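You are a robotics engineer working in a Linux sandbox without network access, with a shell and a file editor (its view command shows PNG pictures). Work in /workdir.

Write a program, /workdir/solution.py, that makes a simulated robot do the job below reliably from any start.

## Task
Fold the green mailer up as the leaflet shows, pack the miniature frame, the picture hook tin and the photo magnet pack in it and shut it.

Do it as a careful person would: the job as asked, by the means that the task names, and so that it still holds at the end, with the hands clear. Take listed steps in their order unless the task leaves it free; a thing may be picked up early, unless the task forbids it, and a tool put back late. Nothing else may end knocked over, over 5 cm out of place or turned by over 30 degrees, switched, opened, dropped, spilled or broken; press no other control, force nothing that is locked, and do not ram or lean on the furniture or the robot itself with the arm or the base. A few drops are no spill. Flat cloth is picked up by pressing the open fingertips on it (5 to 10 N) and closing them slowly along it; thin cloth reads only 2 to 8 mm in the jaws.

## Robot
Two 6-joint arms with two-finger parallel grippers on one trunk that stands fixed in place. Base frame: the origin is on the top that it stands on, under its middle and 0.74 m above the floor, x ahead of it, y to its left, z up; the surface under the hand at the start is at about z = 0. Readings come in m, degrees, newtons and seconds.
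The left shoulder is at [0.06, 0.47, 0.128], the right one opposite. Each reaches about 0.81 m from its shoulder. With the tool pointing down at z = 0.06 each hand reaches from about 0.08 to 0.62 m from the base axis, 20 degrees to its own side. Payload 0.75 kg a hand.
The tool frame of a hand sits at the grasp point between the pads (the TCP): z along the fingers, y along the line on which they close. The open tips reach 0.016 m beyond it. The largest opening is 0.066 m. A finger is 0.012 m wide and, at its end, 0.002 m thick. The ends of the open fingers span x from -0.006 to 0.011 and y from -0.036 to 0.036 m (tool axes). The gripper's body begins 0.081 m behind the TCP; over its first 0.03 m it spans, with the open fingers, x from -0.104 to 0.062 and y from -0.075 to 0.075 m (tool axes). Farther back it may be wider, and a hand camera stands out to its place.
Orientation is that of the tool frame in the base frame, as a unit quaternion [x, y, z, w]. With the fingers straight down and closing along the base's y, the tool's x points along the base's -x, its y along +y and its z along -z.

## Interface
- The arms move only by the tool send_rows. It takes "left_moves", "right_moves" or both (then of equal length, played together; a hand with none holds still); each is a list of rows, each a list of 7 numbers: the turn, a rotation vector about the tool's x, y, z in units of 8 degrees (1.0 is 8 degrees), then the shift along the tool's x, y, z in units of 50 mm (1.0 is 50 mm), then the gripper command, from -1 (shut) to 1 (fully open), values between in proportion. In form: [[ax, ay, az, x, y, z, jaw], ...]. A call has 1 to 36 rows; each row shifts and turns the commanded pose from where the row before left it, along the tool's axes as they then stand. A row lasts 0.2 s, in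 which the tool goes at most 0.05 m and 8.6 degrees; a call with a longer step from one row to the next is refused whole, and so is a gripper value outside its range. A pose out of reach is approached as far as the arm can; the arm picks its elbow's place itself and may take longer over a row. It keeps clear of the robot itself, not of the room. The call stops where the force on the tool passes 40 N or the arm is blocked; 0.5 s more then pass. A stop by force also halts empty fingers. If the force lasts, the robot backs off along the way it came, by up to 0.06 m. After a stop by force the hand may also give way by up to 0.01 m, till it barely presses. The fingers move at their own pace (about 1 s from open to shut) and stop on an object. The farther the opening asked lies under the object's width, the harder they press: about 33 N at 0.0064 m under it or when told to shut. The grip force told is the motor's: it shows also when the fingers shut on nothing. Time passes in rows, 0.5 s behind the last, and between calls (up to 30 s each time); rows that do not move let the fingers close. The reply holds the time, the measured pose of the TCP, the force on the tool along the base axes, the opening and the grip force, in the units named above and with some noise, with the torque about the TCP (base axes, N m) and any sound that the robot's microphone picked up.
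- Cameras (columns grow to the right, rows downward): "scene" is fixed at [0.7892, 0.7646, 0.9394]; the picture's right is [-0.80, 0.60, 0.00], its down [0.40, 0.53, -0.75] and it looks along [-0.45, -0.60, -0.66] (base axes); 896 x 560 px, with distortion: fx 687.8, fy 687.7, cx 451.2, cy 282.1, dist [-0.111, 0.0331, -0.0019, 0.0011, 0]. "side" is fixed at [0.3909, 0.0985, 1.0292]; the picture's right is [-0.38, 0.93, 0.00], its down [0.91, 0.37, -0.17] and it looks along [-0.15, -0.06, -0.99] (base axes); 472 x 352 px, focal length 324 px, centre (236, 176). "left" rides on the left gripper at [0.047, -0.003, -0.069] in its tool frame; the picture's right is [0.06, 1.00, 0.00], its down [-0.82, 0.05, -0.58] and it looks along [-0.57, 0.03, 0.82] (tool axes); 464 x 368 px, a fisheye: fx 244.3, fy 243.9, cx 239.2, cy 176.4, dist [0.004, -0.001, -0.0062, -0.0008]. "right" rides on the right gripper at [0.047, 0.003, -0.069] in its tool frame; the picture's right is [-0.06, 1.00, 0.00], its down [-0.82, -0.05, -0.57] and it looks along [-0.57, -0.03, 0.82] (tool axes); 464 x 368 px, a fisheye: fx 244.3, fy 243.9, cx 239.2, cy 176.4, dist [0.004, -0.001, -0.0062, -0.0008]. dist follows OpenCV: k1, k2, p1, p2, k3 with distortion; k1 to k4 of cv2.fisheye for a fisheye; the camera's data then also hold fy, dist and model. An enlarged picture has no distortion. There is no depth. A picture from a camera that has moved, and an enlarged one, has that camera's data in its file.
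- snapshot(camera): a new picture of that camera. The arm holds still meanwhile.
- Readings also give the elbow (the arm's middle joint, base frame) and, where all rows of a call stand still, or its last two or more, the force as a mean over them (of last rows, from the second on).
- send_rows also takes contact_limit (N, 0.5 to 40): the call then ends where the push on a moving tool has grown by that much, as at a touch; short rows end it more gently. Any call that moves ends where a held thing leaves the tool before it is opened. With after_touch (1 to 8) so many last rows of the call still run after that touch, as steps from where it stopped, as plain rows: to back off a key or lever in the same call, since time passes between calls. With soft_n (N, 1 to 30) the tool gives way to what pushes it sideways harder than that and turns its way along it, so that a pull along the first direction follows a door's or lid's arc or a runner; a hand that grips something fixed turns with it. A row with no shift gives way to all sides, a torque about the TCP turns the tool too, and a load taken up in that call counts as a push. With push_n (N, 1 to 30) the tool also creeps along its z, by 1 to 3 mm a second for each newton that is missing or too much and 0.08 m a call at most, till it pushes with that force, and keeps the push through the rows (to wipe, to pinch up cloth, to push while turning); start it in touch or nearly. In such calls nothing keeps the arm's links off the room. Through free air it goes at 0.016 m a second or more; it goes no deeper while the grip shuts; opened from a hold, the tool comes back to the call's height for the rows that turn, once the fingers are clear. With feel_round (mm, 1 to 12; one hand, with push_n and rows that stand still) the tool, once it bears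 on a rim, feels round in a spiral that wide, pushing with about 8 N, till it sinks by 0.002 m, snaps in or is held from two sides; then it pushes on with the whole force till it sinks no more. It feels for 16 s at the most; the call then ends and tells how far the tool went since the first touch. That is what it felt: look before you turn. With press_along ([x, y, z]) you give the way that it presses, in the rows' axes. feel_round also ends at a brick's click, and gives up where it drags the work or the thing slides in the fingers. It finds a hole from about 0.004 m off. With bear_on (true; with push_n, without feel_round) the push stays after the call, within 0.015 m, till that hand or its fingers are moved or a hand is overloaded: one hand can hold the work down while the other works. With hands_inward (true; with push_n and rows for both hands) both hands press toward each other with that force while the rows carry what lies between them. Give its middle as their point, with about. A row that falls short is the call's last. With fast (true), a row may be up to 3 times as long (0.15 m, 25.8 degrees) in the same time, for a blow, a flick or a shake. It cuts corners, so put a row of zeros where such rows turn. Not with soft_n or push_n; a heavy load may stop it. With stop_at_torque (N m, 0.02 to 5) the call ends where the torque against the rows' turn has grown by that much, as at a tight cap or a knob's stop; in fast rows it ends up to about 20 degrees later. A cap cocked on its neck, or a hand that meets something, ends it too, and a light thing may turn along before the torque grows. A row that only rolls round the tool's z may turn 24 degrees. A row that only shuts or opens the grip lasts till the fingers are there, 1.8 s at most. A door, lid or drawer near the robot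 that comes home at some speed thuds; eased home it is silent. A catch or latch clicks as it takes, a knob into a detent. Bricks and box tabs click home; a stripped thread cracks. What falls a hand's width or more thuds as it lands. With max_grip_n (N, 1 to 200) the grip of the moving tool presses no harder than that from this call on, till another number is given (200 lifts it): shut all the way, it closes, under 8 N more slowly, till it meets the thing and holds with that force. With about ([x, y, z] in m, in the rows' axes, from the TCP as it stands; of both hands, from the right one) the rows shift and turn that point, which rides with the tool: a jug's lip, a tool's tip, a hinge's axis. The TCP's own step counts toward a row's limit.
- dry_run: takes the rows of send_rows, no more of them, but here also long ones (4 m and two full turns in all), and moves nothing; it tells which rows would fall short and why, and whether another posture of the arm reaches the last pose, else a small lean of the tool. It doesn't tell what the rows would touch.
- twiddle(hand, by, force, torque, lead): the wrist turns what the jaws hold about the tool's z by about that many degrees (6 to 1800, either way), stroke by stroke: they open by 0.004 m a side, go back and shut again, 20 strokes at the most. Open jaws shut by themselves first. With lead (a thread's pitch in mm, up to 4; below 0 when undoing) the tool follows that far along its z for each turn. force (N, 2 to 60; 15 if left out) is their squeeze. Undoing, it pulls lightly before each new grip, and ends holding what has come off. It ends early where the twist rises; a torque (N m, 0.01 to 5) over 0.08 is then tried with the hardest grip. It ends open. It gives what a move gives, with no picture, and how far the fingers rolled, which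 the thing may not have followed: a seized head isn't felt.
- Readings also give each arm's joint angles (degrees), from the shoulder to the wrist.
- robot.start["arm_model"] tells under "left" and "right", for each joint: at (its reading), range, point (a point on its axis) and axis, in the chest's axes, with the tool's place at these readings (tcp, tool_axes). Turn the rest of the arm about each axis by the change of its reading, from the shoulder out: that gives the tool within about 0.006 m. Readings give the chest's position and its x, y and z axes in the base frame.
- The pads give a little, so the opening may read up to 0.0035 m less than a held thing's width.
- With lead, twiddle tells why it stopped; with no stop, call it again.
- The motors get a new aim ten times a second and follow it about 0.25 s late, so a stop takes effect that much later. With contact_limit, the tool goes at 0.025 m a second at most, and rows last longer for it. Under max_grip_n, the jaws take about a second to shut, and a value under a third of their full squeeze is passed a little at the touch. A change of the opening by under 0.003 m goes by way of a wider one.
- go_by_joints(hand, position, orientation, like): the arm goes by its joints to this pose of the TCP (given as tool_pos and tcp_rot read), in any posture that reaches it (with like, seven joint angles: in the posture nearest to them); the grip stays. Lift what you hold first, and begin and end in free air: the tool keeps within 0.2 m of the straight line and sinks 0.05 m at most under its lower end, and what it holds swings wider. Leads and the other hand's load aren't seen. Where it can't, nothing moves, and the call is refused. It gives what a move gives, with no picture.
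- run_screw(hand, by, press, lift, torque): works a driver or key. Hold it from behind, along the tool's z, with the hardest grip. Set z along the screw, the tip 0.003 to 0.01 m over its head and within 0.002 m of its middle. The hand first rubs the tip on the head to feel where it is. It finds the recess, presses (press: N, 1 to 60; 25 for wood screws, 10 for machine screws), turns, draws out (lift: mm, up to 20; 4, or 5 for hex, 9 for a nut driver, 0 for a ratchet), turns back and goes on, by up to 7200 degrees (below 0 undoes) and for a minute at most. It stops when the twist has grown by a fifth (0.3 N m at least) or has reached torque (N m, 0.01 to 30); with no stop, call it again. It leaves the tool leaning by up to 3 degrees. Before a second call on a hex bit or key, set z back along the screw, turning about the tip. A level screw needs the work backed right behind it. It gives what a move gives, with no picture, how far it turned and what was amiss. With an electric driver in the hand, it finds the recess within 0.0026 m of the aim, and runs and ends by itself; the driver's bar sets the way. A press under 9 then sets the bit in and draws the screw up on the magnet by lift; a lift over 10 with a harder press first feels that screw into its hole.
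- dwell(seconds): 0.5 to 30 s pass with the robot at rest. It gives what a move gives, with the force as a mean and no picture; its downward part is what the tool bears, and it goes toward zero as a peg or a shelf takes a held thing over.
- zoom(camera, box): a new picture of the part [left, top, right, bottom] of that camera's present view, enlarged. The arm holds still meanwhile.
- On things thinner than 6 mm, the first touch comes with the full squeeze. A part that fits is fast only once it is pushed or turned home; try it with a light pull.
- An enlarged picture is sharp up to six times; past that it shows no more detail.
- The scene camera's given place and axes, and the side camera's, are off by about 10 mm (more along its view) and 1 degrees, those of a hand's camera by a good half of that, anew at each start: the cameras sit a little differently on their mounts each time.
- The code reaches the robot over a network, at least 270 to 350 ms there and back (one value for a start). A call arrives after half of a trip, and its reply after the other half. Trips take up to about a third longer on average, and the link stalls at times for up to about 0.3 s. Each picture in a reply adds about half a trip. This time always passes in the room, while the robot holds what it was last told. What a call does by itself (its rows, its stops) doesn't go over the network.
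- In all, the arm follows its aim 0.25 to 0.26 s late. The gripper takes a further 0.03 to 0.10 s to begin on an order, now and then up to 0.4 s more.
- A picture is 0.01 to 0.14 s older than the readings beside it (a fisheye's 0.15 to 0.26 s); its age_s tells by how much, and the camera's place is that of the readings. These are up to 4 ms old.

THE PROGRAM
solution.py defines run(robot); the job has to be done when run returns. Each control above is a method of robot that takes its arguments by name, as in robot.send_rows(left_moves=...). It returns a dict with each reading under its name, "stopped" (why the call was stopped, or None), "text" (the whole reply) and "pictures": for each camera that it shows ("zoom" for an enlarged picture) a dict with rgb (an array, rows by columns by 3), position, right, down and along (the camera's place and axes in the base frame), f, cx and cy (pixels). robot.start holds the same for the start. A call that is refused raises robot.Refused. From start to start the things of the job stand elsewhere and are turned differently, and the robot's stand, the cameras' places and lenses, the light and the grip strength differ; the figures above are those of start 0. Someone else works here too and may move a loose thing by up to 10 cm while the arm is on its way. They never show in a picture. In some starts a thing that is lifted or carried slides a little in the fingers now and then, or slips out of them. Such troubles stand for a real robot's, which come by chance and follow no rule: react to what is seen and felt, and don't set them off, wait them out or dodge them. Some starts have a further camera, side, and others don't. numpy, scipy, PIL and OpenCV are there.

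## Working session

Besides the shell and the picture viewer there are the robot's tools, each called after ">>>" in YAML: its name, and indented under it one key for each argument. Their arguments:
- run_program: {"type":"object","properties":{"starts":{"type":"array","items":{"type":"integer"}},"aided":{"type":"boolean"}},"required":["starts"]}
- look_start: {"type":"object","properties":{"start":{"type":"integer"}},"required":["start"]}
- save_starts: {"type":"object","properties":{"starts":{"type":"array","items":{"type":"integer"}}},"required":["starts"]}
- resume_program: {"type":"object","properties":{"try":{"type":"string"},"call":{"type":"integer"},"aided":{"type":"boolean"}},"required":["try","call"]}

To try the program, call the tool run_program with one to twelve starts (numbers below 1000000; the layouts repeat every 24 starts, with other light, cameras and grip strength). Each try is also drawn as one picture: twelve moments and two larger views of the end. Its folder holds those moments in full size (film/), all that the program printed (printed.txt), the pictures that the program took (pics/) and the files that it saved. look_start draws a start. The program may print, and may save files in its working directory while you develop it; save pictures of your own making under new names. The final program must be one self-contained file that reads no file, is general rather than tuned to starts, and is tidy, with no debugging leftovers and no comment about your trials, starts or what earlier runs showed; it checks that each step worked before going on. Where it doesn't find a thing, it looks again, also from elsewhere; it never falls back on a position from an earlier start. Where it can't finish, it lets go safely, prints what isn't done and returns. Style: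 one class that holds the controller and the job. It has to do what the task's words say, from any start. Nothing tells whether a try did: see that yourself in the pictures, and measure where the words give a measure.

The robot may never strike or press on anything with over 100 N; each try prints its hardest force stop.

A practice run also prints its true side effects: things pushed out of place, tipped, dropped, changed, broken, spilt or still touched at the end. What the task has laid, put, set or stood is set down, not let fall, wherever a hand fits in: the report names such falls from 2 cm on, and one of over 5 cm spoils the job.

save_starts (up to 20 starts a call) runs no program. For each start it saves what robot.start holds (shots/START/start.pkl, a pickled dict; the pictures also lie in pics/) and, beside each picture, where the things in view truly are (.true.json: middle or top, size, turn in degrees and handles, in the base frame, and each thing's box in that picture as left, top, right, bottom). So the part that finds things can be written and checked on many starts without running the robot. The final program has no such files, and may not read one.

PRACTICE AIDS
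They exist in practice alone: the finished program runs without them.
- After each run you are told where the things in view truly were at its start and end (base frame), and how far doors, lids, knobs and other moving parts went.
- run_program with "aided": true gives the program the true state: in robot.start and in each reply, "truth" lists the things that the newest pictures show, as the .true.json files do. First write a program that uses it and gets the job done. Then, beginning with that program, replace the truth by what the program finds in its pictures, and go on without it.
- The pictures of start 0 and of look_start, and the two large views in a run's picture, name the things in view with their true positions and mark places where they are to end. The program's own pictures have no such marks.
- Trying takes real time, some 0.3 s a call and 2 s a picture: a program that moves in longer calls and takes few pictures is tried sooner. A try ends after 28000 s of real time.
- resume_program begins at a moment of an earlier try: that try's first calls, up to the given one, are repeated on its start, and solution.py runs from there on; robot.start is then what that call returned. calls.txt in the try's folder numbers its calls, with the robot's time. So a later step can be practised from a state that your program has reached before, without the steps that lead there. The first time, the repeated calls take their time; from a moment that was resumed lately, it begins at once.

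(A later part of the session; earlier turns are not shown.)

>>> run_program:
  starts: [20,14,1,6,8,11]
  aided: true

```text
start 20: the program ran to its end; ended at 900 s after 501 calls; force stops 0; side effects: none; picture: runs/072_start20/film.png
truly, at the start (base frame, m): green mailer middle [0.203, -0.039, 0.002], turned 85.0 degrees; miniature frame middle [0.013, 0.248, 0.013], turned -76.0 degrees; green mailer inside top [0.199, -0.038, 0.003], turned 85.0 degrees; picture hook tin middle [0.096, 0.269, 0.013], turned -76.0 degrees; photo magnet pack middle [0.178, 0.29, 0.013], turned -76.0 degrees; gift tray middle [0.096, 0.269, 0.006], turned -76.0 degrees; green mailer right inner wall middle [0.223, 0.166, 0.002], turned to 0.0 degrees (shut 90.0, open 0.0); green mailer right wall top middle [0.219, 0.128, 0.002], turned to 0.0 degrees (shut 90.0, open 0.0); green mailer left inner wall middle [0.184, -0.244, 0.002], turned to 0.0 degrees (shut 90.0, open 0.0); green mailer left front ear middle [0.283, -0.162, 0.002], turned to -0.0 degrees (shut 90.0, open 0.0); green mailer left wall top middle [0.188, -0.206, 0.002], turned to 0.0 degrees (shut 90.0, open 0.0); green mailer right outer wall middle [0.216, 0.09, 0.002], turned to -0.0 degrees (shut 90.0, open 0.0); green mailer right front ear middle [0.304, 0.067, 0.002], turned to -0.0 degrees (shut 90.0, open 0.0); green mailer left outer wall middle [0.191, -0.167, 0.002], turned to -0.0 degrees (shut 90.0, open 0.0); green mailer right back ear middle [0.124, 0.084, 0.002], turned to 0.0 degrees (shut 90.0, open 0.0)
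truly, at the end (base frame, m): green mailer middle [0.286, 0.007, 0.002], turned 89.0 degrees; miniature frame middle [0.279, 0.007, 0.011], turned 0.0 degrees; green mailer inside top [0.282, 0.007, 0.003], turned 89.0 degrees; picture hook tin middle [0.275, 0.008, 0.027], turned 5.0 degrees; photo magnet pack middle [0.279, 0.006, 0.043], turned 180.0 degrees; gift tray middle [0.096, 0.269, 0.006], turned -76.0 degrees; green mailer right wall top middle [0.288, 0.097, 0.073], turned to 83.1 degrees (shut 90.0, open 0.0); green mailer right outer wall middle [0.288, 0.1, 0.037], turned to 89.7 degrees (shut 90.0, open 0.0); green mailer left wall top middle [0.284, -0.083, 0.073], turned to 82.3 degrees (shut 90.0, open 0.0); green mailer right back ear middle [0.258, 0.098, 0.035], turned to 89.5 degrees (shut 90.0, open 0.0); green mailer right inner wall middle [0.288, 0.093, 0.038], turned to 96.3 degrees (shut 90.0, open 0.0); green mailer right front ear middle [0.321, 0.096, 0.037], turned to 89.5 degrees (shut 90.0, open 0.0); green mailer right lid wing middle [0.286, 0.088, 0.044], turned to 91.1 degrees (shut 90.0, open 0.0); green mailer left outer wall middle [0.284, -0.087, 0.037], turned to 89.7 degrees (shut 90.0, open 0.0); green mailer left back ear middle [0.253, -0.083, 0.035], turned to 89.5 degrees (shut 90.0, open 0.0); green mailer left front ear middle [0.317, -0.084, 0.037], turned to 89.5 degrees (shut 90.0, open 0.0)
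truly, parts that move: green mailer right inner wall turns from 90 (shut) to 0 (open) degrees: 0 at the start, -0.1 to 109.4 on the way, 96.3 at the end; green mailer right wall top turns from 90 (shut) to 0 (open) degrees: 0 at the start, 0 to 97.9 on the way, 83.1 at the end; green mailer left inner wall turns from 90 (shut) to 0 (open) degrees: 0 at the start, 0 to 110 on the way, 97.1 at the end; green mailer left front ear turns from 90 (shut) to 0 (open) degrees: -0 at the start, -46.4 to 172 on the way, 89.5 at the end; green mailer left wall top turns from 90 (shut) to 0 (open) degrees: 0 at the start, -0.3 to 97.8 on the way, 82.3 at the end; green mailer right outer wall turns from 90 (shut) to 0 (open) degrees: -0 at the start, -0 to 90.4 on the way, 89.7 at the end; green mailer right front ear turns from 90 (shut) to 0 (open) degrees: -0 at the start, -46.4 to 172 on the way, 89.5 at the end; green mailer left outer wall turns from 90 (shut) to 0 (open) degrees: -0 at the start, -0.1 to 90.4 on the way, 89.7 at the end

start 14: the program ran to its end; ended at 626 s after 376 calls; force stops 4, the hardest at 40 N; side effects: none; picture: runs/072_start14/film.png
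truly, at the start (base frame, m): green mailer middle [0.216, -0.095, 0.002], turned 67.0 degrees; miniature frame middle [0.035, 0.229, 0.013], turned -89.0 degrees; green mailer inside top [0.213, -0.094, 0.003], turned 67.0 degrees; picture hook tin middle [0.12, 0.23, 0.013], turned -89.0 degrees; photo magnet pack middle [0.205, 0.232, 0.013], turned -89.0 degrees; green mailer right front ear middle [0.345, -0.025, 0.002], turned to -0.0 degrees (shut 90.0, open 0.0); green mailer right outer wall middle [0.267, 0.023, 0.002], turned to -0.0 degrees (shut 90.0, open 0.0); green mailer right wall top middle [0.282, 0.059, 0.002], turned to 0.0 degrees (shut 90.0, open 0.0); green mailer front wall middle [0.301, -0.131, 0.002], turned to 0.0 degrees (shut 90.0, open 0.0); green mailer right inner wall middle [0.297, 0.094, 0.002], turned to 0.0 degrees (shut 90.0, open 0.0); green mailer right back ear middle [0.178, 0.046, 0.002], turned to 0.0 degrees (shut 90.0, open 0.0); green mailer back wall middle [0.132, -0.059, 0.002], turned to -0.0 degrees (shut 90.0, open 0.0); green mailer left front ear middle [0.255, -0.237, 0.002], turned to -0.0 degrees (shut 90.0, open 0.0); green mailer left outer wall middle [0.166, -0.214, 0.002], turned to -0.0 degrees (shut 90.0, open 0.0); green mailer right lid wing middle [0.091, 0.076, 0.002], turned to 0.0 degrees (shut 90.0, open 0.0); gift tray middle [0.12, 0.23, 0.006], turned -89.0 degrees
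truly, at the end (base frame, m): green mailer middle [0.275, -0.131, 0.002], turned 92.0 degrees; miniature frame middle [0.035, 0.229, 0.013], turned -89.0 degrees; green mailer inside top [0.271, -0.131, 0.003], turned 92.0 degrees; picture hook tin middle [0.12, 0.23, 0.013], turned -89.0 degrees; photo magnet pack middle [0.205, 0.232, 0.013], turned -89.0 degrees; green mailer left lid wing middle [0.215, -0.241, 0.127], turned to -0.3 degrees (shut 90.0, open 0.0); green mailer left inner wall middle [0.282, -0.337, 0.002], turned to 0.2 degrees (shut 90.0, open 0.0); green mailer left wall top middle [0.28, -0.299, 0.002], turned to 0.5 degrees (shut 90.0, open 0.0); green mailer left back ear middle [0.206, -0.244, 0.035], turned to -35.7 degrees (shut 90.0, open 0.0); green mailer left outer wall middle [0.279, -0.26, 0.002], turned to 0.0 degrees (shut 90.0, open 0.0); green mailer left front ear middle [0.349, -0.239, 0.036], turned to -36.8 degrees (shut 90.0, open 0.0); green mailer tuck flap middle [0.207, -0.133, 0.214], turned to 0.0 degrees (shut 90.0, open 0.0); green mailer lid middle [0.212, -0.133, 0.127], turned to -1.0 degrees (shut 90.0, open 0.0); gift tray middle [0.12, 0.23, 0.006], turned -89.0 degrees; green mailer back wall middle [0.217, -0.133, 0.037], turned to 87.6 degrees (shut 90.0, open 0.0); green mailer front wall middle [0.33, -0.129, 0.037], turned to 92.4 degrees (shut 90.0, open 0.0)
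truly, parts that move: green mailer right front ear turns from 90 (shut) to 0 (open) degrees: -0 at the start, -74.7 to 172 on the way, 90.1 at the end; green mailer right outer wall turns from 90 (shut) to 0 (open) degrees: -0 at the start, -0.1 to 90.4 on the way, 89 at the end; green mailer right wall top turns from 90 (shut) to 0 (open) degrees: 0 at the start, 0 to 69.7 on the way, 39.5 at the end; green mailer front wall turns from 90 (shut) to 0 (open) degrees: 0 at the start, 0 to 161.9 on the way, 92.4 at the end; green mailer right inner wall turns from 90 (shut) to 0 (open) degrees: 0 at the start, 0 to 26.2 on the way, 11.3 at the end; green mailer right back ear turns from 90 (shut) to 0 (open) degrees: 0 at the start, -59.7 to 172 on the way, 90.2 at the end; green mailer back wall turns from 90 (shut) to 0 (open) degrees: -0 at the start, -0 to 158 on the way, 87.6 at the end; green mailer left front ear turns from 90 (shut) to 0 (open) degrees: -0 at the start, -74.7 to -0 on the way, -36.8 at the end

start 1: the program ran to its end; ended at 1211 s after 681 calls; force stops 1, the hardest at 40 N; side effects: none; picture: runs/072_start1/film.png
truly, at the start (base frame, m): green mailer middle [0.278, -0.039, 0.002], turned 104.0 degrees; miniature frame middle [0.026, 0.316, 0.013], turned -87.0 degrees; green mailer inside top [0.274, -0.04, 0.003], turned 104.0 degrees; picture hook tin middle [0.11, 0.32, 0.013], turned -87.0 degrees; photo magnet pack middle [0.195, 0.323, 0.013], turned -87.0 degrees; green mailer front wall middle [0.367, -0.017, 0.002], turned to 0.0 degrees (shut 90.0, open 0.0); green mailer right outer wall middle [0.247, 0.086, 0.002], turned to -0.0 degrees (shut 90.0, open 0.0); green mailer right front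 ear middle [0.338, 0.094, 0.002], turned to -0.0 degrees (shut 90.0, open 0.0); green mailer right wall top middle [0.238, 0.124, 0.002], turned to 0.0 degrees (shut 90.0, open 0.0); green mailer back wall middle [0.188, -0.061, 0.002], turned to -0.0 degrees (shut 90.0, open 0.0); green mailer right back ear middle [0.162, 0.051, 0.002], turned to 0.0 degrees (shut 90.0, open 0.0); green mailer right inner wall middle [0.229, 0.161, 0.002], turned to 0.0 degrees (shut 90.0, open 0.0); green mailer left front ear middle [0.393, -0.129, 0.002], turned to -0.0 degrees (shut 90.0, open 0.0); green mailer left outer wall middle [0.309, -0.164, 0.002], turned to -0.0 degrees (shut 90.0, open 0.0); green mailer left back ear middle [0.217, -0.173, 0.002], turned to 0.0 degrees (shut 90.0, open 0.0); green mailer lid middle [0.101, -0.083, 0.002], turned to -0.0 degrees (shut 90.0, open 0.0)
truly, at the end (base frame, m): green mailer middle [0.271, 0.02, 0.002], turned 92.0 degrees; miniature frame middle [0.263, 0.019, 0.011], turned 4.0 degrees; picture hook tin middle [0.264, 0.019, 0.027], turned -16.0 degrees; photo magnet pack middle [0.264, 0.02, 0.043], turned -178.0 degrees; gift tray middle [0.11, 0.32, 0.006], turned -87.0 degrees; green mailer right wall top middle [0.267, 0.11, 0.073], turned to 82.7 degrees (shut 90.0, open 0.0); green mailer right outer wall middle [0.267, 0.113, 0.037], turned to 89.7 degrees (shut 90.0, open 0.0); green mailer right front ear middle [0.301, 0.111, 0.038], turned to 89.5 degrees (shut 90.0, open 0.0); green mailer right inner wall middle [0.267, 0.106, 0.038], turned to 96.7 degrees (shut 90.0, open 0.0); green mailer right lid wing middle [0.266, 0.101, 0.044], turned to 91.6 degrees (shut 90.0, open 0.0); green mailer left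 wall top middle [0.274, -0.07, 0.073], turned to 83.0 degrees (shut 90.0, open 0.0); green mailer left outer wall middle [0.274, -0.073, 0.037], turned to 89.7 degrees (shut 90.0, open 0.0); green mailer left back ear middle [0.243, -0.071, 0.035], turned to 89.5 degrees (shut 90.0, open 0.0); green mailer left inner wall middle [0.274, -0.066, 0.038], turned to 96.4 degrees (shut 90.0, open 0.0); green mailer left front ear middle [0.308, -0.069, 0.038], turned to 89.5 degrees (shut 90.0, open 0.0); green mailer left lid wing middle [0.272, -0.061, 0.044], turned to 91.5 degrees (shut 90.0, open 0.0)
truly, parts that move: green mailer front wall turns from 90 (shut) to 0 (open) degrees: 0 at the start, 0 to 161.5 on the way, 85.4 at the end; green mailer right outer wall turns from 90 (shut) to 0 (open) degrees: -0 at the start, -1.4 to 90.5 on the way, 89.7 at the end; green mailer right front ear turns from 90 (shut) to 0 (open) degrees: -0 at the start, -72.8 to 172 on the way, 89.5 at the end; green mailer right wall top turns from 90 (shut) to 0 (open) degrees: 0 at the start, 0 to 97.5 on the way, 82.7 at the end; green mailer back wall turns from 90 (shut) to 0 (open) degrees: -0 at the start, -0 to 157.9 on the way, 91.1 at the end; green mailer right back ear turns from 90 (shut) to 0 (open) degrees: 0 at the start, -59.5 to 172 on the way, 89.5 at the end; green mailer right inner wall turns from 90 (shut) to 0 (open) degrees: 0 at the start, 0 to 109.1 on the way, 96.7 at the end; green mailer left front ear turns from 90 (shut) to 0 (open) degrees: -0 at the start, -72.8 to 172 on the way, 89.5 at the end

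start 6: the program ran to its end; ended at 586 s after 391 calls; force stops 1, the hardest at 40 N; side effects: none; picture: runs/072_start6/film.png
truly, at the start (base frame, m): green mailer middle [0.29, -0.061, 0.002], turned 69.0 degrees; miniature frame middle [0.225, 0.256, 0.013], turned -23.0 degrees; green mailer inside top [0.286, -0.059, 0.003], turned 69.0 degrees; picture hook tin middle [0.258, 0.335, 0.013], turned -23.0 degrees; photo magnet pack middle [0.291, 0.413, 0.013], turned -23.0 degrees; gift tray middle [0.258, 0.335, 0.006], turned -23.0 degrees; green mailer left front ear middle [0.334, -0.2, 0.002], turned to -0.0 degrees (shut 90.0, open 0.0); green mailer left inner wall middle [0.216, -0.253, 0.002], turned to 0.0 degrees (shut 90.0, open 0.0); green mailer left wall top middle [0.23, -0.217, 0.002], turned to 0.0 degrees (shut 90.0, open 0.0); green mailer right inner wall middle [0.363, 0.132, 0.002], turned to 0.0 degrees (shut 90.0, open 0.0); green mailer left outer wall middle [0.244, -0.181, 0.002], turned to -0.0 degrees (shut 90.0, open 0.0); green mailer right wall top middle [0.35, 0.096, 0.002], turned to 0.0 degrees (shut 90.0, open 0.0); green mailer right outer wall middle [0.336, 0.06, 0.002], turned to -0.0 degrees (shut 90.0, open 0.0); green mailer front wall middle [0.376, -0.093, 0.002], turned to 0.0 degrees (shut 90.0, open 0.0); green mailer right back ear middle [0.246, 0.079, 0.002], turned to 0.0 degrees (shut 90.0, open 0.0); green mailer right lid wing middle [0.158, 0.105, 0.002], turned to 0.0 degrees (shut 90.0, open 0.0)
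truly, at the end (base frame, m): green mailer middle [0.261, -0.113, 0.002], turned 100.0 degrees; miniature frame middle [0.225, 0.256, 0.013], turned -23.0 degrees; green mailer inside top [0.257, -0.114, 0.003], turned 100.0 degrees; picture hook tin middle [0.258, 0.335, 0.013], turned -23.0 degrees; photo magnet pack middle [0.291, 0.413, 0.013], turned -23.0 degrees; green mailer left lid wing middle [0.211, -0.232, 0.126], turned to 0.1 degrees (shut 90.0, open 0.0); gift tray middle [0.258, 0.335, 0.006], turned -23.0 degrees; green mailer left inner wall middle [0.299, -0.315, 0.002], turned to 0.2 degrees (shut 90.0, open 0.0); green mailer left wall top middle [0.292, -0.278, 0.002], turned to 0.6 degrees (shut 90.0, open 0.0); green mailer left back ear middle [0.207, -0.235, 0.034], turned to -35.7 degrees (shut 90.0, open 0.0); green mailer left outer wall middle [0.285, -0.24, 0.002], turned to 0.2 degrees (shut 90.0, open 0.0); green mailer left front ear middle [0.349, -0.208, 0.037], turned to -38.2 degrees (shut 90.0, open 0.0); green mailer tuck flap middle [0.181, -0.128, 0.213], turned to 0.0 degrees (shut 90.0, open 0.0); green mailer lid middle [0.191, -0.126, 0.127], turned to -0.1 degrees (shut 90.0, open 0.0); green mailer back wall middle [0.202, -0.124, 0.037], turned to 83.4 degrees (shut 90.0, open 0.0); green mailer front wall middle [0.313, -0.103, 0.037], turned to 95.3 degrees (shut 90.0, open 0.0)
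truly, parts that move: green mailer left front ear turns from 90 (shut) to 0 (open) degrees: -0 at the start, -76 to -0 on the way, -38.2 at the end; green mailer left inner wall turns from 90 (shut) to 0 (open) degrees: 0 at the start, 0 to 0.7 on the way, 0.2 at the end; green mailer left wall top turns from 90 (shut) to 0 (open) degrees: 0 at the start, -0.6 to 1 on the way, 0.6 at the end; green mailer right inner wall turns from 90 (shut) to 0 (open) degrees: 0 at the start, 0 to 0.4 on the way, 0.2 at the end; green mailer left outer wall turns from 90 (shut) to 0 (open) degrees: -0 at the start, -0.1 to 1.9 on the way, 0.2 at the end; green mailer right wall top turns from 90 (shut) to 0 (open) degrees: 0 at the start, 0 to 3.3 on the way, 0.9 at the end; green mailer right outer wall turns from 90 (shut) to 0 (open) degrees: -0 at the start, -4.8 to 0.5 on the way, 0.1 at the end; green mailer front wall turns from 90 (shut) to 0 (open) degrees: 0 at the start, 0 to 162.2 on the way, 95.3 at the end

start 8: the program ran to its end; ended at 1058 s after 623 calls; force stops 0; side effects: none; picture: runs/072_start8/film.png
truly, at the start (base frame, m): green mailer middle [0.185, -0.067, 0.002], turned 82.0 degrees; miniature frame middle [0.247, 0.312, 0.013], turned 92.0 degrees; green mailer inside top [0.181, -0.067, 0.003], turned 82.0 degrees; picture hook tin middle [0.162, 0.31, 0.013], turned 92.0 degrees; photo magnet pack middle [0.077, 0.308, 0.013], turned 92.0 degrees; gift tray middle [0.162, 0.31, 0.006], turned 92.0 degrees; green mailer left front ear middle [0.259, -0.194, 0.002], turned to -0.0 degrees (shut 90.0, open 0.0); green mailer left inner wall middle [0.156, -0.271, 0.002], turned to 0.0 degrees (shut 90.0, open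 0.0); green mailer left wall top middle [0.162, -0.233, 0.002], turned to 0.0 degrees (shut 90.0, open 0.0); green mailer left outer wall middle [0.167, -0.195, 0.002], turned to -0.0 degrees (shut 90.0, open 0.0); green mailer right inner wall middle [0.215, 0.137, 0.002], turned to 0.0 degrees (shut 90.0, open 0.0); green mailer right wall top middle [0.209, 0.099, 0.002], turned to 0.0 degrees (shut 90.0, open 0.0)
truly, at the end (base frame, m): green mailer middle [0.267, 0.019, 0.002], turned 88.0 degrees; miniature frame middle [0.258, 0.018, 0.011], turned 177.0 degrees; green mailer inside top [0.263, 0.019, 0.003], turned 88.0 degrees; picture hook tin middle [0.255, 0.017, 0.027], turned 145.0 degrees; photo magnet pack middle [0.255, 0.019, 0.043], turned 175.0 degrees; gift tray middle [0.162, 0.31, 0.006], turned 92.0 degrees; green mailer right wall top middle [0.271, 0.109, 0.073], turned to 83.6 degrees (shut 90.0, open 0.0); green mailer right lid wing middle [0.275, 0.101, 0.082], turned to 90.7 degrees (shut 90.0, open 0.0); green mailer right outer wall middle [0.271, 0.113, 0.037], turned to 89.7 degrees (shut 90.0, open 0.0); green mailer right back ear middle [0.24, 0.11, 0.035], turned to 89.5 degrees (shut 90.0, open 0.0); green mailer right inner wall middle [0.27, 0.106, 0.038], turned to 95.8 degrees (shut 90.0, open 0.0); green mailer right front ear middle [0.301, 0.108, 0.035], turned to 89.5 degrees (shut 90.0, open 0.0); green mailer left wall top middle [0.263, -0.071, 0.073], turned to 83.2 degrees (shut 90.0, open 0.0); green mailer left lid wing middle [0.268, -0.062, 0.082], turned to 90.9 degrees (shut 90.0, open 0.0); green mailer left outer wall middle [0.263, -0.074, 0.037], turned to 89.7 degrees (shut 90.0, open 0.0); green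 mailer left front ear middle [0.294, -0.072, 0.035], turned to 89.5 degrees (shut 90.0, open 0.0)
truly, parts that move: green mailer left front ear turns from 90 (shut) to 0 (open) degrees: -0 at the start, -71.7 to 172 on the way, 89.5 at the end; green mailer left inner wall turns from 90 (shut) to 0 (open) degrees: 0 at the start, 0 to 108.8 on the way, 96.2 at the end; green mailer left wall top turns from 90 (shut) to 0 (open) degrees: 0 at the start, -0.5 to 98.6 on the way, 83.2 at the end; green mailer left outer wall turns from 90 (shut) to 0 (open) degrees: -0 at the start, -0.1 to 90.4 on the way, 89.7 at the end; green mailer right inner wall turns from 90 (shut) to 0 (open) degrees: 0 at the start, -1.6 to 107.9 on the way, 95.8 at the end; green mailer right wall top turns from 90 (shut) to 0 (open) degrees: 0 at the start, 0 to 97.9 on the way, 83.6 at the end; green mailer left back ear turns from 90 (shut) to 0 (open) degrees: 0 at the start, -62.2 to 172 on the way, 89.5 at the end; green mailer front wall turns from 90 (shut) to 0 (open) degrees: 0 at the start, 0 to 161.2 on the way, 91.1 at the end

start 11: the program ran to its end; ended at 964 s after 561 calls; force stops 0; side effects: none; picture: runs/072_start11/film.png
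truly, at the start (base frame, m): green mailer middle [0.241, -0.129, 0.002], turned 116.0 degrees; miniature frame middle [0.336, 0.328, 0.013], turned 103.0 degrees; green mailer inside top [0.237, -0.131, 0.003], turned 116.0 degrees; picture hook tin middle [0.253, 0.308, 0.013], turned 103.0 degrees; photo magnet pack middle [0.17, 0.289, 0.013], turned 103.0 degrees; green mailer right front ear middle [0.272, 0.014, 0.002], turned to -0.0 degrees (shut 90.0, open 0.0); green mailer front wall middle [0.323, -0.089, 0.002], turned to 0.0 degrees (shut 90.0, open 0.0); green mailer right outer wall middle [0.185, -0.013, 0.002], turned to -0.0 degrees (shut 90.0, open 0.0); green mailer left front ear middle [0.373, -0.193, 0.002], turned to -0.0 degrees (shut 90.0, open 0.0); green mailer right wall top middle [0.168, 0.022, 0.002], turned to 0.0 degrees (shut 90.0, open 0.0); green mailer right inner wall middle [0.151, 0.056, 0.002], turned to 0.0 degrees (shut 90.0, open 0.0); gift tray middle [0.253, 0.308, 0.006], turned 103.0 degrees; green mailer left outer wall middle [0.297, -0.245, 0.002], turned to -0.0 degrees (shut 90.0, open 0.0); green mailer right back ear middle [0.109, -0.065, 0.002], turned to 0.0 degrees (shut 90.0, open 0.0); green mailer back wall middle [0.158, -0.169, 0.002], turned to -0.0 degrees (shut 90.0, open 0.0); green mailer left wall top middle [0.314, -0.28, 0.002], turned to 0.0 degrees (shut 90.0, open 0.0)
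truly, at the end (base frame, m): green mailer middle [0.276, 0.016, 0.002], turned 90.0 degrees; miniature frame middle [0.269, 0.015, 0.011], turned -180.0 degrees; photo magnet pack middle [0.268, 0.016, 0.043], turned 1.0 degrees; gift tray middle [0.253, 0.308, 0.006], turned 103.0 degrees; green mailer right wall top middle [0.276, 0.106, 0.073], turned to 82.9 degrees (shut 90.0, open 0.0); green mailer right outer wall middle [0.276, 0.109, 0.037], turned to 89.7 degrees (shut 90.0, open 0.0); green mailer right back ear middle [0.245, 0.106, 0.035], turned to 89.5 degrees (shut 90.0, open 0.0); green mailer right inner wall middle [0.276, 0.102, 0.038], turned to 96.5 degrees (shut 90.0, open 0.0); green mailer right lid wing middle [0.274, 0.097, 0.044], turned to 91.6 degrees (shut 90.0, open 0.0); green mailer left wall top middle [0.276, -0.075, 0.073], turned to 83.4 degrees (shut 90.0, open 0.0); green mailer left outer wall middle [0.276, -0.078, 0.037], turned to 89.6 degrees (shut 90.0, open 0.0); green mailer left back ear middle [0.245, -0.075, 0.035], turned to 89.5 degrees (shut 90.0, open 0.0); green mailer left inner wall middle [0.276, -0.071, 0.038], turned to 96.0 degrees (shut 90.0, open 0.0); green mailer left front ear middle [0.308, -0.075, 0.036], turned to 89.5 degrees (shut 90.0, open 0.0); green mailer left lid wing middle [0.274, -0.066, 0.044], turned to 91.6 degrees (shut 90.0, open 0.0)
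truly, parts that move: green mailer right front ear turns from 90 (shut) to 0 (open) degrees: -0 at the start, -74.3 to 172 on the way, 89.5 at the end; green mailer front wall turns from 90 (shut) to 0 (open) degrees: 0 at the start, 0 to 162 on the way, 89.1 at the end; green mailer right outer wall turns from 90 (shut) to 0 (open) degrees: -0 at the start, -0 to 90.4 on the way, 89.7 at the end; green mailer left front ear turns from 90 (shut) to 0 (open) degrees: -0 at the start, -74.3 to 172 on the way, 89.5 at the end; green mailer right wall top turns from 90 (shut) to 0 (open) degrees: 0 at the start, -0.4 to 98.1 on the way, 82.9 at the end; green mailer right inner wall turns from 90 (shut) to 0 (open) degrees: 0 at the start, -0.2 to 110.3 on the way, 96.5 at the end; green mailer left outer wall turns from 90 (shut) to 0 (open) degrees: -0 at the start, -0.1 to 90.4 on the way, 89.6 at the end; green mailer right back ear turns from 90 (shut) to 0 (open) degrees: 0 at the start, -58.8 to 172 on the way, 89.5 at the end
```

>>> resume_program:
  try: "071_start16"
  call: 515
  aided: true

```text
start 16: the program ran to its end; ended at 1488 s after 175 calls; force stops 0; side effects: none; picture: runs/073_start16/film.png
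truly, at the start (base frame, m): green mailer middle [0.246, -0.076, 0.002], turned 67.0 degrees; miniature frame middle [0.013, 0.308, 0.013], turned -92.0 degrees; green mailer inside top [0.243, -0.074, 0.003], turned 67.0 degrees; picture hook tin middle [0.098, 0.305, 0.013], turned -92.0 degrees; photo magnet pack middle [0.183, 0.301, 0.013], turned -92.0 degrees; green mailer left front ear middle [0.285, -0.217, 0.002], turned to -0.0 degrees (shut 90.0, open 0.0); green mailer left inner wall middle [0.166, -0.266, 0.002], turned to 0.0 degrees (shut 90.0, open 0.0); green mailer right inner wall middle [0.327, 0.114, 0.002], turned to 0.0 degrees (shut 90.0, open 0.0); gift tray middle [0.098, 0.305, 0.006], turned -92.0 degrees; green mailer left wall top middle [0.181, -0.231, 0.002], turned to 0.0 degrees (shut 90.0, open 0.0); green mailer right wall top middle [0.312, 0.079, 0.002], turned to 0.0 degrees (shut 90.0, open 0.0); green mailer left outer wall middle [0.196, -0.195, 0.002], turned to -0.0 degrees (shut 90.0, open 0.0); green mailer right back ear middle [0.208, 0.065, 0.002], turned to 0.0 degrees (shut 90.0, open 0.0); green mailer right outer wall middle [0.297, 0.043, 0.002], turned to -0.0 degrees (shut 90.0, open 0.0); green mailer right lid wing middle [0.121, 0.095, 0.002], turned to 0.0 degrees (shut 90.0, open 0.0); green mailer front wall middle [0.331, -0.112, 0.002], turned to 0.0 degrees (shut 90.0, open 0.0)
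truly, at the end (base frame, m): green mailer middle [0.282, 0.002, 0.002], turned 85.0 degrees; miniature frame middle [0.272, 0.001, 0.011], turned -5.0 degrees; green mailer inside top [0.278, 0.002, 0.003], turned 85.0 degrees; picture hook tin middle [0.27, 0.003, 0.027], turned -22.0 degrees; photo magnet pack middle [0.268, 0.004, 0.043], turned 173.0 degrees; gift tray middle [0.098, 0.305, 0.006], turned -92.0 degrees; green mailer right wall top middle [0.291, 0.091, 0.073], turned to 83.8 degrees (shut 90.0, open 0.0); green mailer left wall top middle [0.274, -0.088, 0.073], turned to 83.2 degrees (shut 90.0, open 0.0); green mailer left lid wing middle [0.279, -0.08, 0.081], turned to 90.2 degrees (shut 90.0, open 0.0); green mailer right lid wing middle [0.295, 0.083, 0.081], turned to 89.9 degrees (shut 90.0, open 0.0); green mailer right outer wall middle [0.291, 0.095, 0.037], turned to 89.7 degrees (shut 90.0, open 0.0); green mailer left outer wall middle [0.274, -0.092, 0.037], turned to 89.7 degrees (shut 90.0, open 0.0); green mailer right back ear middle [0.26, 0.094, 0.035], turned to 89.5 degrees (shut 90.0, open 0.0); green mailer left front ear middle [0.304, -0.091, 0.035], turned to 89.5 degrees (shut 90.0, open 0.0); green mailer right inner wall middle [0.29, 0.088, 0.038], turned to 95.6 degrees (shut 90.0, open 0.0); green mailer left inner wall middle [0.274, -0.084, 0.038], turned to 96.2 degrees (shut 90.0, open 0.0)
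truly, parts that move: green mailer left front ear turns from 90 (shut) to 0 (open) degrees: -0 at the start, -55.5 to 172 on the way, 89.5 at the end; green mailer left inner wall turns from 90 (shut) to 0 (open) degrees: 0 at the start, 0 to 109.4 on the way, 96.2 at the end; green mailer right inner wall turns from 90 (shut) to 0 (open) degrees: 0 at the start, -0.8 to 108.5 on the way, 95.6 at the end; green mailer left wall top turns from 90 (shut) to 0 (open) degrees: 0 at the start, -0.4 to 98.2 on the way, 83.2 at the end; green mailer right wall top turns from 90 (shut) to 0 (open) degrees: 0 at the start, 0 to 98.6 on the way, 83.8 at the end; green mailer left outer wall turns from 90 (shut) to 0 (open) degrees: -0 at the start, -1.9 to 90.4 on the way, 89.7 at the end; green mailer right back ear turns from 90 (shut) to 0 (open) degrees: 0 at the start, -60.6 to 172 on the way, 89.5 at the end; green mailer right outer wall turns from 90 (shut) to 0 (open) degrees: -0 at the start, -0 to 90.4 on the way, 89.7 at the end
```

```bash
cd /workdir; for s in 20 14 1 6 8 11; do echo START $s; grep -E "TROUBLE|FAILED|DONE|STOP|REFUSED" runs/072_start$s/log.txt | cut -c1-175; done; grep -E "PROBE|lead_tuck_in|TROUBLE|FAILED" runs/073_start16/log.txt | cut -c1-150 | head -40; grep -h "^MARK 14" runs/072*/log.txt runs/073*/log.txt
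```

```text
START 20
  STOP roll_side:1335 stopped in row 1 (right hand): the held thing left the tool; the commanded pose is now the measured one
DONE {'i+': 96, 't+': 83, 'i-': 97, 'fe-': 90, 't-': 82, 'o+': 90, 'fe+': 90, 'o-': 90, 'be+': 90, 'be-': 90, 'F': 87, 'B': 91, 'w+': 91, 'lid': 91, 'w-': 91, 'tuck': 88} ['[-
START 14
  STOP slide:969 stopped in row 7 (right hand): the force on the tool passed its limit at 40 N (the readings are from after the
TROUBLE RuntimeError('the box was pushed out of place') ['<lambda>:1654', 'fold_ears:1273', 'fold_in:1616', '<lambda>:1273', 'fold_ear:1205']
  STOP roll_side:1331 stopped in row 4 (left hand): the force on the tool passed its limit at 40 N (the readings are from after the 
TROUBLE RuntimeError('the inner wall of a side did not go down') ['<lambda>:1655', 'roll_side:1334']
  STOP roll_side:1331 stopped in row 4 (left hand): the force on the tool passed its limit at 40 N (the readings are from after the 
TROUBLE RuntimeError('the inner wall of a side did not go down') ['<lambda>:1655', 'roll_side:1334']
  STOP roll_side:1331 stopped in row 4 (left hand): the force on the tool passed its limit at 40 N (the readings are from after the 
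TROUBLE RuntimeError('the inner wall of a side did not go down') ['<lambda>:1655', 'roll_side:1334']
FAILED RuntimeError(RuntimeError('the inner wall of a side did not go down')) ['attempt:1647']
START 1
TROUBLE RuntimeError('the box was pushed out of place') ['<lambda>:1654', 'fold_ears:1273', 'fold_in:1616', '<lambda>:1273', 'fold_ear:1205']
TROUBLE RuntimeError('provoked') ['<lambda>:1655', 'roll_side:1331']
  STOP roll_side:1340 stopped in row 6 (left hand): the force on the tool passed its limit at 40 N (the readings are from after the 
TROUBLE RuntimeError('the tabs of a side did not click home') ['<lambda>:1655', 'roll_side:1342']
  STOP roll_side:1331 stopped in row 6 (left hand): the held thing left the tool; the commanded pose is now the measured one
TROUBLE RuntimeError('the left arm cannot reach a pose') ['<lambda>:1658', 'pack:1442', 'move:780', 'check_reach:745']
TROUBLE RuntimeError('the left arm cannot reach a pose') ['<lambda>:1658', 'pack:1442', 'move:780', 'check_reach:745']
TROUBLE RuntimeError('the lid did not stay shut') ['shut:1608']
DONE {'F': 85, 'o+': 90, 'fe+': 90, 't+': 83, 'B': 91, 'be+': 90, 'i+': 97, 'fe-': 90, 'o-': 90, 'be-': 90, 'lid': 91, 'i-': 96, 't-': 83, 'w-': 92, 'w+': 92, 'tuck': 88} ['[-
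START 6
  STOP slide:969 stopped in row 2 (right hand): the force on the tool passed its limit at 40 N (the readings are from after the
TROUBLE RuntimeError('the box was pushed out of place') ['<lambda>:1654', 'fold_ears:1273', 'fold_in:1616', '<lambda>:1273', 'fold_ear:1205']
TROUBLE RuntimeError('the box was pushed out of place') ['<lambda>:1654', 'fold_ears:1273', 'fold_in:1616', '<lambda>:1273', 'fold_ear:1205']
TROUBLE RuntimeError('the box was pushed out of place') ['<lambda>:1654', 'fold_ears:1273', 'fold_in:1616', '<lambda>:1273', 'fold_ear:1205']
FAILED RuntimeError(RuntimeError('the box was pushed out of place')) ['attempt:1647']
START 8
TROUBLE RuntimeError('the left arm cannot reach a pose') ['<lambda>:1658', 'pack:1442', 'move:780', 'check_reach:745']
TROUBLE RuntimeError('the photo magnet pack is not in the fingers') ['<lambda>:1658', 'pack:1447', 'stow:1466', 'check_hold:1464']
  STOP lead_tuck_in:1576 stopped in row 1 (right hand): the held thing left the tool; the commanded pose is now the measured one
TROUBLE RuntimeError('the lid did not stay shut') ['shut:1608']
TROUBLE RuntimeError('the lid did not stay shut') ['shut:1608']
TROUBLE RuntimeError('the lid did not stay shut') ['shut:1608']
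FAILED RuntimeError(RuntimeError('the lid did not stay shut')) ['attempt:1647']
START 11
DONE {'fe+': 90, 'F': 89, 'o+': 90, 'fe-': 90, 't+': 83, 'i+': 96, 'o-': 90, 'be+': 90, 'B': 91, 't-': 83, 'i-': 96, 'be-': 90, 'w-': 92, 'lid': 91, 'tuck': 88, 'w+': 92} ['[-
 m529 lead_tuck_in:1570 R[-68,-34,252] e[-1,2,-9] F[-1,-9,-4] w65.8 
 m530 lead_tuck_in:1571 R[-61,-23,224] e[-1,-1,-1] F[0,1,4] w65.8 
 m531 lead_tuck_in:1576 R[48,-21,135] e[30,-6,15] F[8,4,10] w66.1 B=89 lid=72 tuck=31 box[279,-7,-8] tilt13
 m532 lead_tuck_in:1576 R[52,-21,111] e[47,-12,13] F[6,-9,6] w57.7 lid=84 tuck=37 box[274,-7,-7] tilt17
 m533 lead_tuck_in:1576 R[56,-17,93] e[44,-11,14] F[4,-12,6] w56.8 lid=87 tuck=45 box[273,-6,-6] tilt14
PROBE pressed 915 lid 86.7 tuck 47.3
PROBE released 921 lid 69.1 tuck 52.9
PROBE waited 5 926 lid 66.8 tuck 53.0
PROBE waited 15 942 lid 63.7 tuck 53.0
PROBE pressed 944 lid 86.6 tuck 49.2
PROBE released 950 lid 68.7 tuck 52.9
PROBE waited 5 956 lid 66.7 tuck 53.0
PROBE waited 15 971 lid 63.7 tuck 53.0
PROBE pressed 973 lid 86.8 tuck 46.0
PROBE released 979 lid 69.5 tuck 52.9
PROBE waited 5 984 lid 67.0 tuck 53.0
PROBE waited 15 1000 lid 64.0 tuck 54.7
PROBE pressed 1002 lid 86.7 tuck 47.1
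PROBE waited 20 1023 lid 87.0 tuck 40.8
PROBE released 1028 lid 69.2 tuck 52.9
PROBE waited 5 1034 lid 66.7 tuck 53.0
PROBE waited 15 1050 lid 63.7 tuck 53.6
PROBE pressed 1052 lid 86.7 tuck 47.5
TROUBLE RuntimeError('the lid did not stay shut') ['shut:1608']
 m588 lead_tuck_in:1570 R[52,-38,168] e[0,-2,-7] F[-6,-8,-3] w66.1 
 m589 lead_tuck_in:1571 R[49,-21,137] e[1,0,0] F[1,1,4] w66.1 
 m590 lead_tuck_in:1576 R[26,-17,116] e[4,-2,4] F[6,7,3] w66.1 lid=58 tuck=83
 m591 lead_tuck_in:1576 R[25,-17,108] e[13,-4,3] F[-2,-8,1] w54.2 lid=65 tuck=97 box[278,-5,-6]
 m592 lead_tuck_in:1576 R[30,-16,91] e[17,-4,4] F[2,-5,3] w55.1 lid=74 tuck=90 box[273,-3,-6]
PROBE pressed 1118 lid 86.8 tuck 45.4
PROBE released 1123 lid 70.0 tuck 55.4
PROBE waited 5 1129 lid 67.7 tuck 58.1
PROBE waited 15 1145 lid 65.2 tuck 58.5
PROBE pressed 1147 lid 86.8 tuck 44.9
PROBE released 1152 lid 70.6 tuck 55.1
PROBE waited 5 1158 lid 68.5 tuck 57.2
PROBE waited 15 1174 lid 65.7 tuck 58.3
PROBE pressed 1176 lid 86.8 tuck 45.6
PROBE released 1181 lid 69.6 tuck 58.5
PROBE waited 5 1187 lid 67.7 tuck 58.7
MARK 14 681 t 1211 cpu 56 real 22:30
MARK 14 561 t 964 cpu 48 real 22:23
MARK 14 501 t 900 cpu 60 real 22:21
```

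```bash
cd /workdir && for s in 14 6; do echo START $s; awk '/^== 3/,/TROUBLE/' runs/072_start$s/log.txt | sed -n '/raise_front:11[78]/,$p' | cut -c1-160; done; echo 1; awk '/^== 4/,/TROUBLE/' runs/072_start1/log.txt | cut -c1-160 | tail -12
```

```text
START 14
 m191 raise_front:1170 R[126,23,100] e[-4,3,0] F[-9,-9,-2] w60.0 
 m192 press_down:881 L[-27,121,44] e[1,1,4] F[2,-2,3] w0.0 B=94 box[279,-119,-1]
 m193 press_down:882 L[-28,120,12] e[0,0,-2] F[3,-2,3] w0.0 
 m194 press_down:883 L[-29,122,6] e[-1,2,1] F[0,2,16] w0.0 
L196 raise_front:1172 sr 276/14/65 err [3.4 1.5 0.7] slack [0.5]  
 m197 raise_front:1181 R[13,28,62] e[2,-2,1] F[11,10,-1] w40.7 F=118 box[278,-120,-1]
 m198 raise_front:1182 R[-2,27,46] e[7,-3,3] F[6,7,12] w33.8 fe+=-7 F=141 fe-=-7
 m200 creep:1098 R[-3,27,43] e[7,-3,4] F[1,5,17] w33.1 fe+=-14 F=144 fe-=-14
 m202 creep:1098 R[-5,27,38] e[7,-3,3] F[0,6,27] w31.5 fe+=-28 F=150 fe-=-28
 m204 creep:1098 R[-7,27,34] e[6,-3,0] F[-4,3,26] w31.2 fe+=-50 F=155 fe-=-50
 m206 raise_front:1184 R[68,26,91] e[3,-4,1] F[9,10,0] w50.2 fe+=-37 F=95 B=92 fe-=-37
 m207 rise:888 R[69,27,122] e[4,-3,2] F[2,1,-4] w50.2 
 m208 rise:888 L[-27,120,127] e[-1,-1,-3] F[0,0,-5] w0.0 box[277,-117,-1]
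L211 raise_front:1189 slr 544/43/108 err [3.9 1.  0.5] slack [1.4, 0.2] F:95(94) fe+:-34(-37) fe-:-37(-37) 
MARK 4 211 t 368 cpu 18 real 22:03
== 4 folding in the left ears
 m212 hold_for:1245 R[18,-59,137] e[-2,1,-3] F[7,6,0] w0.0 
 m213 hold_for:1246 R[17,-51,38] e[2,-5,-2] F[2,0,3] w0.0 
 m214 press_down:881 R[-9,-46,24] e[0,0,-1] F[6,6,-2] w0.0 B=90
 m215 press_down:882 R[-8,-45,14] e[1,1,0] F[0,1,3] w0.0 
 m216 press_down:883 R[-9,-48,5] e[0,-2,0] F[-2,-2,20] w0.0 
L219 fold_ears:1271 sl 463/15/83 err [4.  1.4 0.5] slack [0.7]  
 m220 fold_ear:1206 L[76,184,44] e[2,4,4] F[-5,4,2] w65.4 
 m221 fold_ear:1208 L[74,146,30] e[-1,-4,-2] F[-5,5,2] w65.4 
 m222 fold_ear:1209 L[20,129,30] e[4,4,0] F[7,-7,-6] w39.5 fe+=22
 m223 fold_ear:1210 L[47,161,31] e[1,3,-3] F[6,-7,-6] w65.7 fe+=5
 m224 fold_ear:1211 L[108,156,36] e[-3,-1,2] F[-6,5,2] w65.7 
 m225 fold_ear:1212 L[98,90,40] e[44,27,-4] F[-2,19,3] w64.6 fe+=46 box[281,-121,-4]
 m226 fold_ear:1215 L[77,75,41] e[21,12,-3] F[-5,12,2] w0.0 fe+=39 box[285,-124,-7]
 m227 fold_ear:1218 L[49,179,60] e[3,-1,0] F[6,-5,-4] w66.1 fe+=10 B=87 box[261,-113,9]
L229 check_fold:1229 sl 418/29/93 err [3.6 1.6 0.1] slack [1.4] F:95(95) fe+:11(10) 
TROUBLE RuntimeError('the box was pushed out of place') ['<lambda>:1654', 'fold_ears:1273', 'fold_in:1616', '<lambda>:1273', 'fold_ear:1205']
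START 6
 m235 raise_front:1170 R[129,21,99] e[-1,1,-1] F[-10,-9,-3] w59.5 B=95
 m236 press_down:881 L[-31,123,39] e[-3,3,-1] F[2,0,4] w0.0 B=92 box[279,-121,1]
 m237 press_down:882 L[-27,121,13] e[1,1,-1] F[0,1,3] w0.0 
 m238 press_down:883 L[-28,123,5] e[0,3,0] F[-2,5,16] w0.0 
L240 raise_front:1172 sr 288/20/112 err [ 0.2 -0.  -0.2] slack [0.7]  
 m241 raise_front:1181 R[15,29,61] e[4,-1,0] F[12,9,0] w40.6 F=116 box[276,-122,-1]
 m242 raise_front:1182 R[0,28,44] e[8,-2,2] F[8,7,12] w34.2 fe-=-7 F=141 fe+=-7
 m244 creep:1098 R[-1,28,42] e[9,-2,3] F[2,3,17] w33.3 fe-=-14 F=144 fe+=-14
 m246 creep:1098 R[-3,28,38] e[10,-2,3] F[1,3,27] w32.3 fe-=-25 F=148 fe+=-25
 m249 creep:1098 R[-6,28,31] e[7,-2,-2] F[-1,6,28] w32.0 fe-=-58 F=158 fe+=-58
 m251 raise_front:1184 R[67,29,91] e[3,-1,1] F[9,9,0] w49.6 fe-=-39 F=95 fe+=-39 box[276,-123,-1]
 m252 rise:888 R[68,30,122] e[3,0,2] F[0,1,-4] w49.6 
 m253 rise:888 L[-26,119,130] e[-1,-2,0] F[0,-1,-6] w0.0 box[275,-121,-1]
L256 raise_front:1189 slr 455/28/166 err [ 0.7 -0.2  0.6] slack [2.0, 0.7] F:95(95) fe+:-31(-39) fe-:-38(-39) 
MARK 4 256 t 401 cpu 20 real 22:04
== 4 folding in the left ears
 m257 hold_for:1245 R[18,-58,138] e[-2,2,-2] F[5,5,0] w0.0 
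 m258 hold_for:1246 R[16,-49,42] e[1,-3,2] F[1,1,4] w0.0 
 m259 press_down:881 R[-10,-45,24] e[-1,1,-1] F[7,6,-2] w0.0 B=90
 m260 press_down:882 R[-9,-46,14] e[0,0,0] F[1,0,4] w0.0 
 m261 press_down:883 R[-10,-49,5] e[-1,-3,0] F[0,-2,20] w0.0 
L264 fold_ears:1271 sl 396/24/104 err [ 0.8 -0.5  0.4] slack [1.6]  
 m265 fold_ear:1206 L[73,183,43] e[0,3,3] F[-4,5,3] w65.9 
 m266 fold_ear:1208 L[73,151,32] e[-1,1,0] F[-4,5,3] w65.9 
 m267 fold_ear:1209 L[24,127,29] e[9,2,-1] F[9,-6,-6] w40.3 F=97 fe+=18 box[275,-120,0]
 m268 fold_ear:1210 L[49,159,33] e[3,1,-1] F[4,-6,-5] w65.9 F=96 fe+=3
 m269 fold_ear:1211 L[111,157,34] e[1,0,0] F[-7,3,1] w65.9 
 m270 fold_ear:1212 L[87,83,44] e[34,20,0] F[-1,16,4] w65.3 o-=2 t+=3 o+=-5 F=106 fe+=22 box[275,-121,0] tilt1
 m271 fold_ear:1215 L[65,69,44] e[8,6,0] F[-4,7,3] w0.0 t+=1 o+=-1 F=99 box[275,-121,0]
 m272 fold_ear:1218 L[45,179,59] e[-2,-1,-1] F[5,-6,-5] w65.6 F=96 fe+=5 B=87 box[257,-115,11]
L274 check_fold:1229 sl 356/35/117 err [ 1.1 -0.2  0.3] slack [1.1] F:96(96) fe+:5(5) 
TROUBLE RuntimeError('the box was pushed out of place') ['<lambda>:1654', 'fold_ears:1273', 'fold_in:1616', '<lambda>:1273', 'fold_ear:1205']
1
 m217 press_down:883 R[-11,-49,6] e[-2,-3,1] F[-1,-2,20] w0.0 
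L220 fold_ears:1271 sl 331/8/66 err [ 2.  -6.8 -0.9] slack [0.8]  
 m221 fold_ear:1206 L[74,182,43] e[0,2,3] F[-5,5,3] w65.8 B=88
 m222 fold_ear:1208 L[73,150,31] e[-2,0,-1] F[-4,6,2] w65.8 
 m223 fold_ear:1209 L[21,128,28] e[5,3,-2] F[7,-6,-5] w39.9 fe+=23
 m224 fold_ear:1210 L[50,160,32] e[3,2,-2] F[6,-6,-6] w65.8 fe+=4
 m225 fold_ear:1211 L[110,158,36] e[-1,1,2] F[-6,5,2] w65.8 
 m226 fold_ear:1212 L[98,90,39] e[44,27,-5] F[-2,22,4] w64.8 fe+=40 box[279,-118,-2]
 m227 fold_ear:1215 L[76,75,40] e[20,12,-4] F[-3,12,2] w0.0 box[282,-120,-4]
 m228 fold_ear:1218 L[48,180,58] e[1,0,-2] F[6,-6,-5] w65.8 fe+=7 B=86 box[257,-110,12]
L230 check_fold:1229 sl 319/29/106 err [ 3.  -6.8 -0.9] slack [0.6] F:95(94) fe+:8(7) 
TROUBLE RuntimeError('the box was pushed out of place') ['<lambda>:1654', 'fold_ears:1273', 'fold_in:1616', '<lambda>:1273', 'fold_ear:1205']
```

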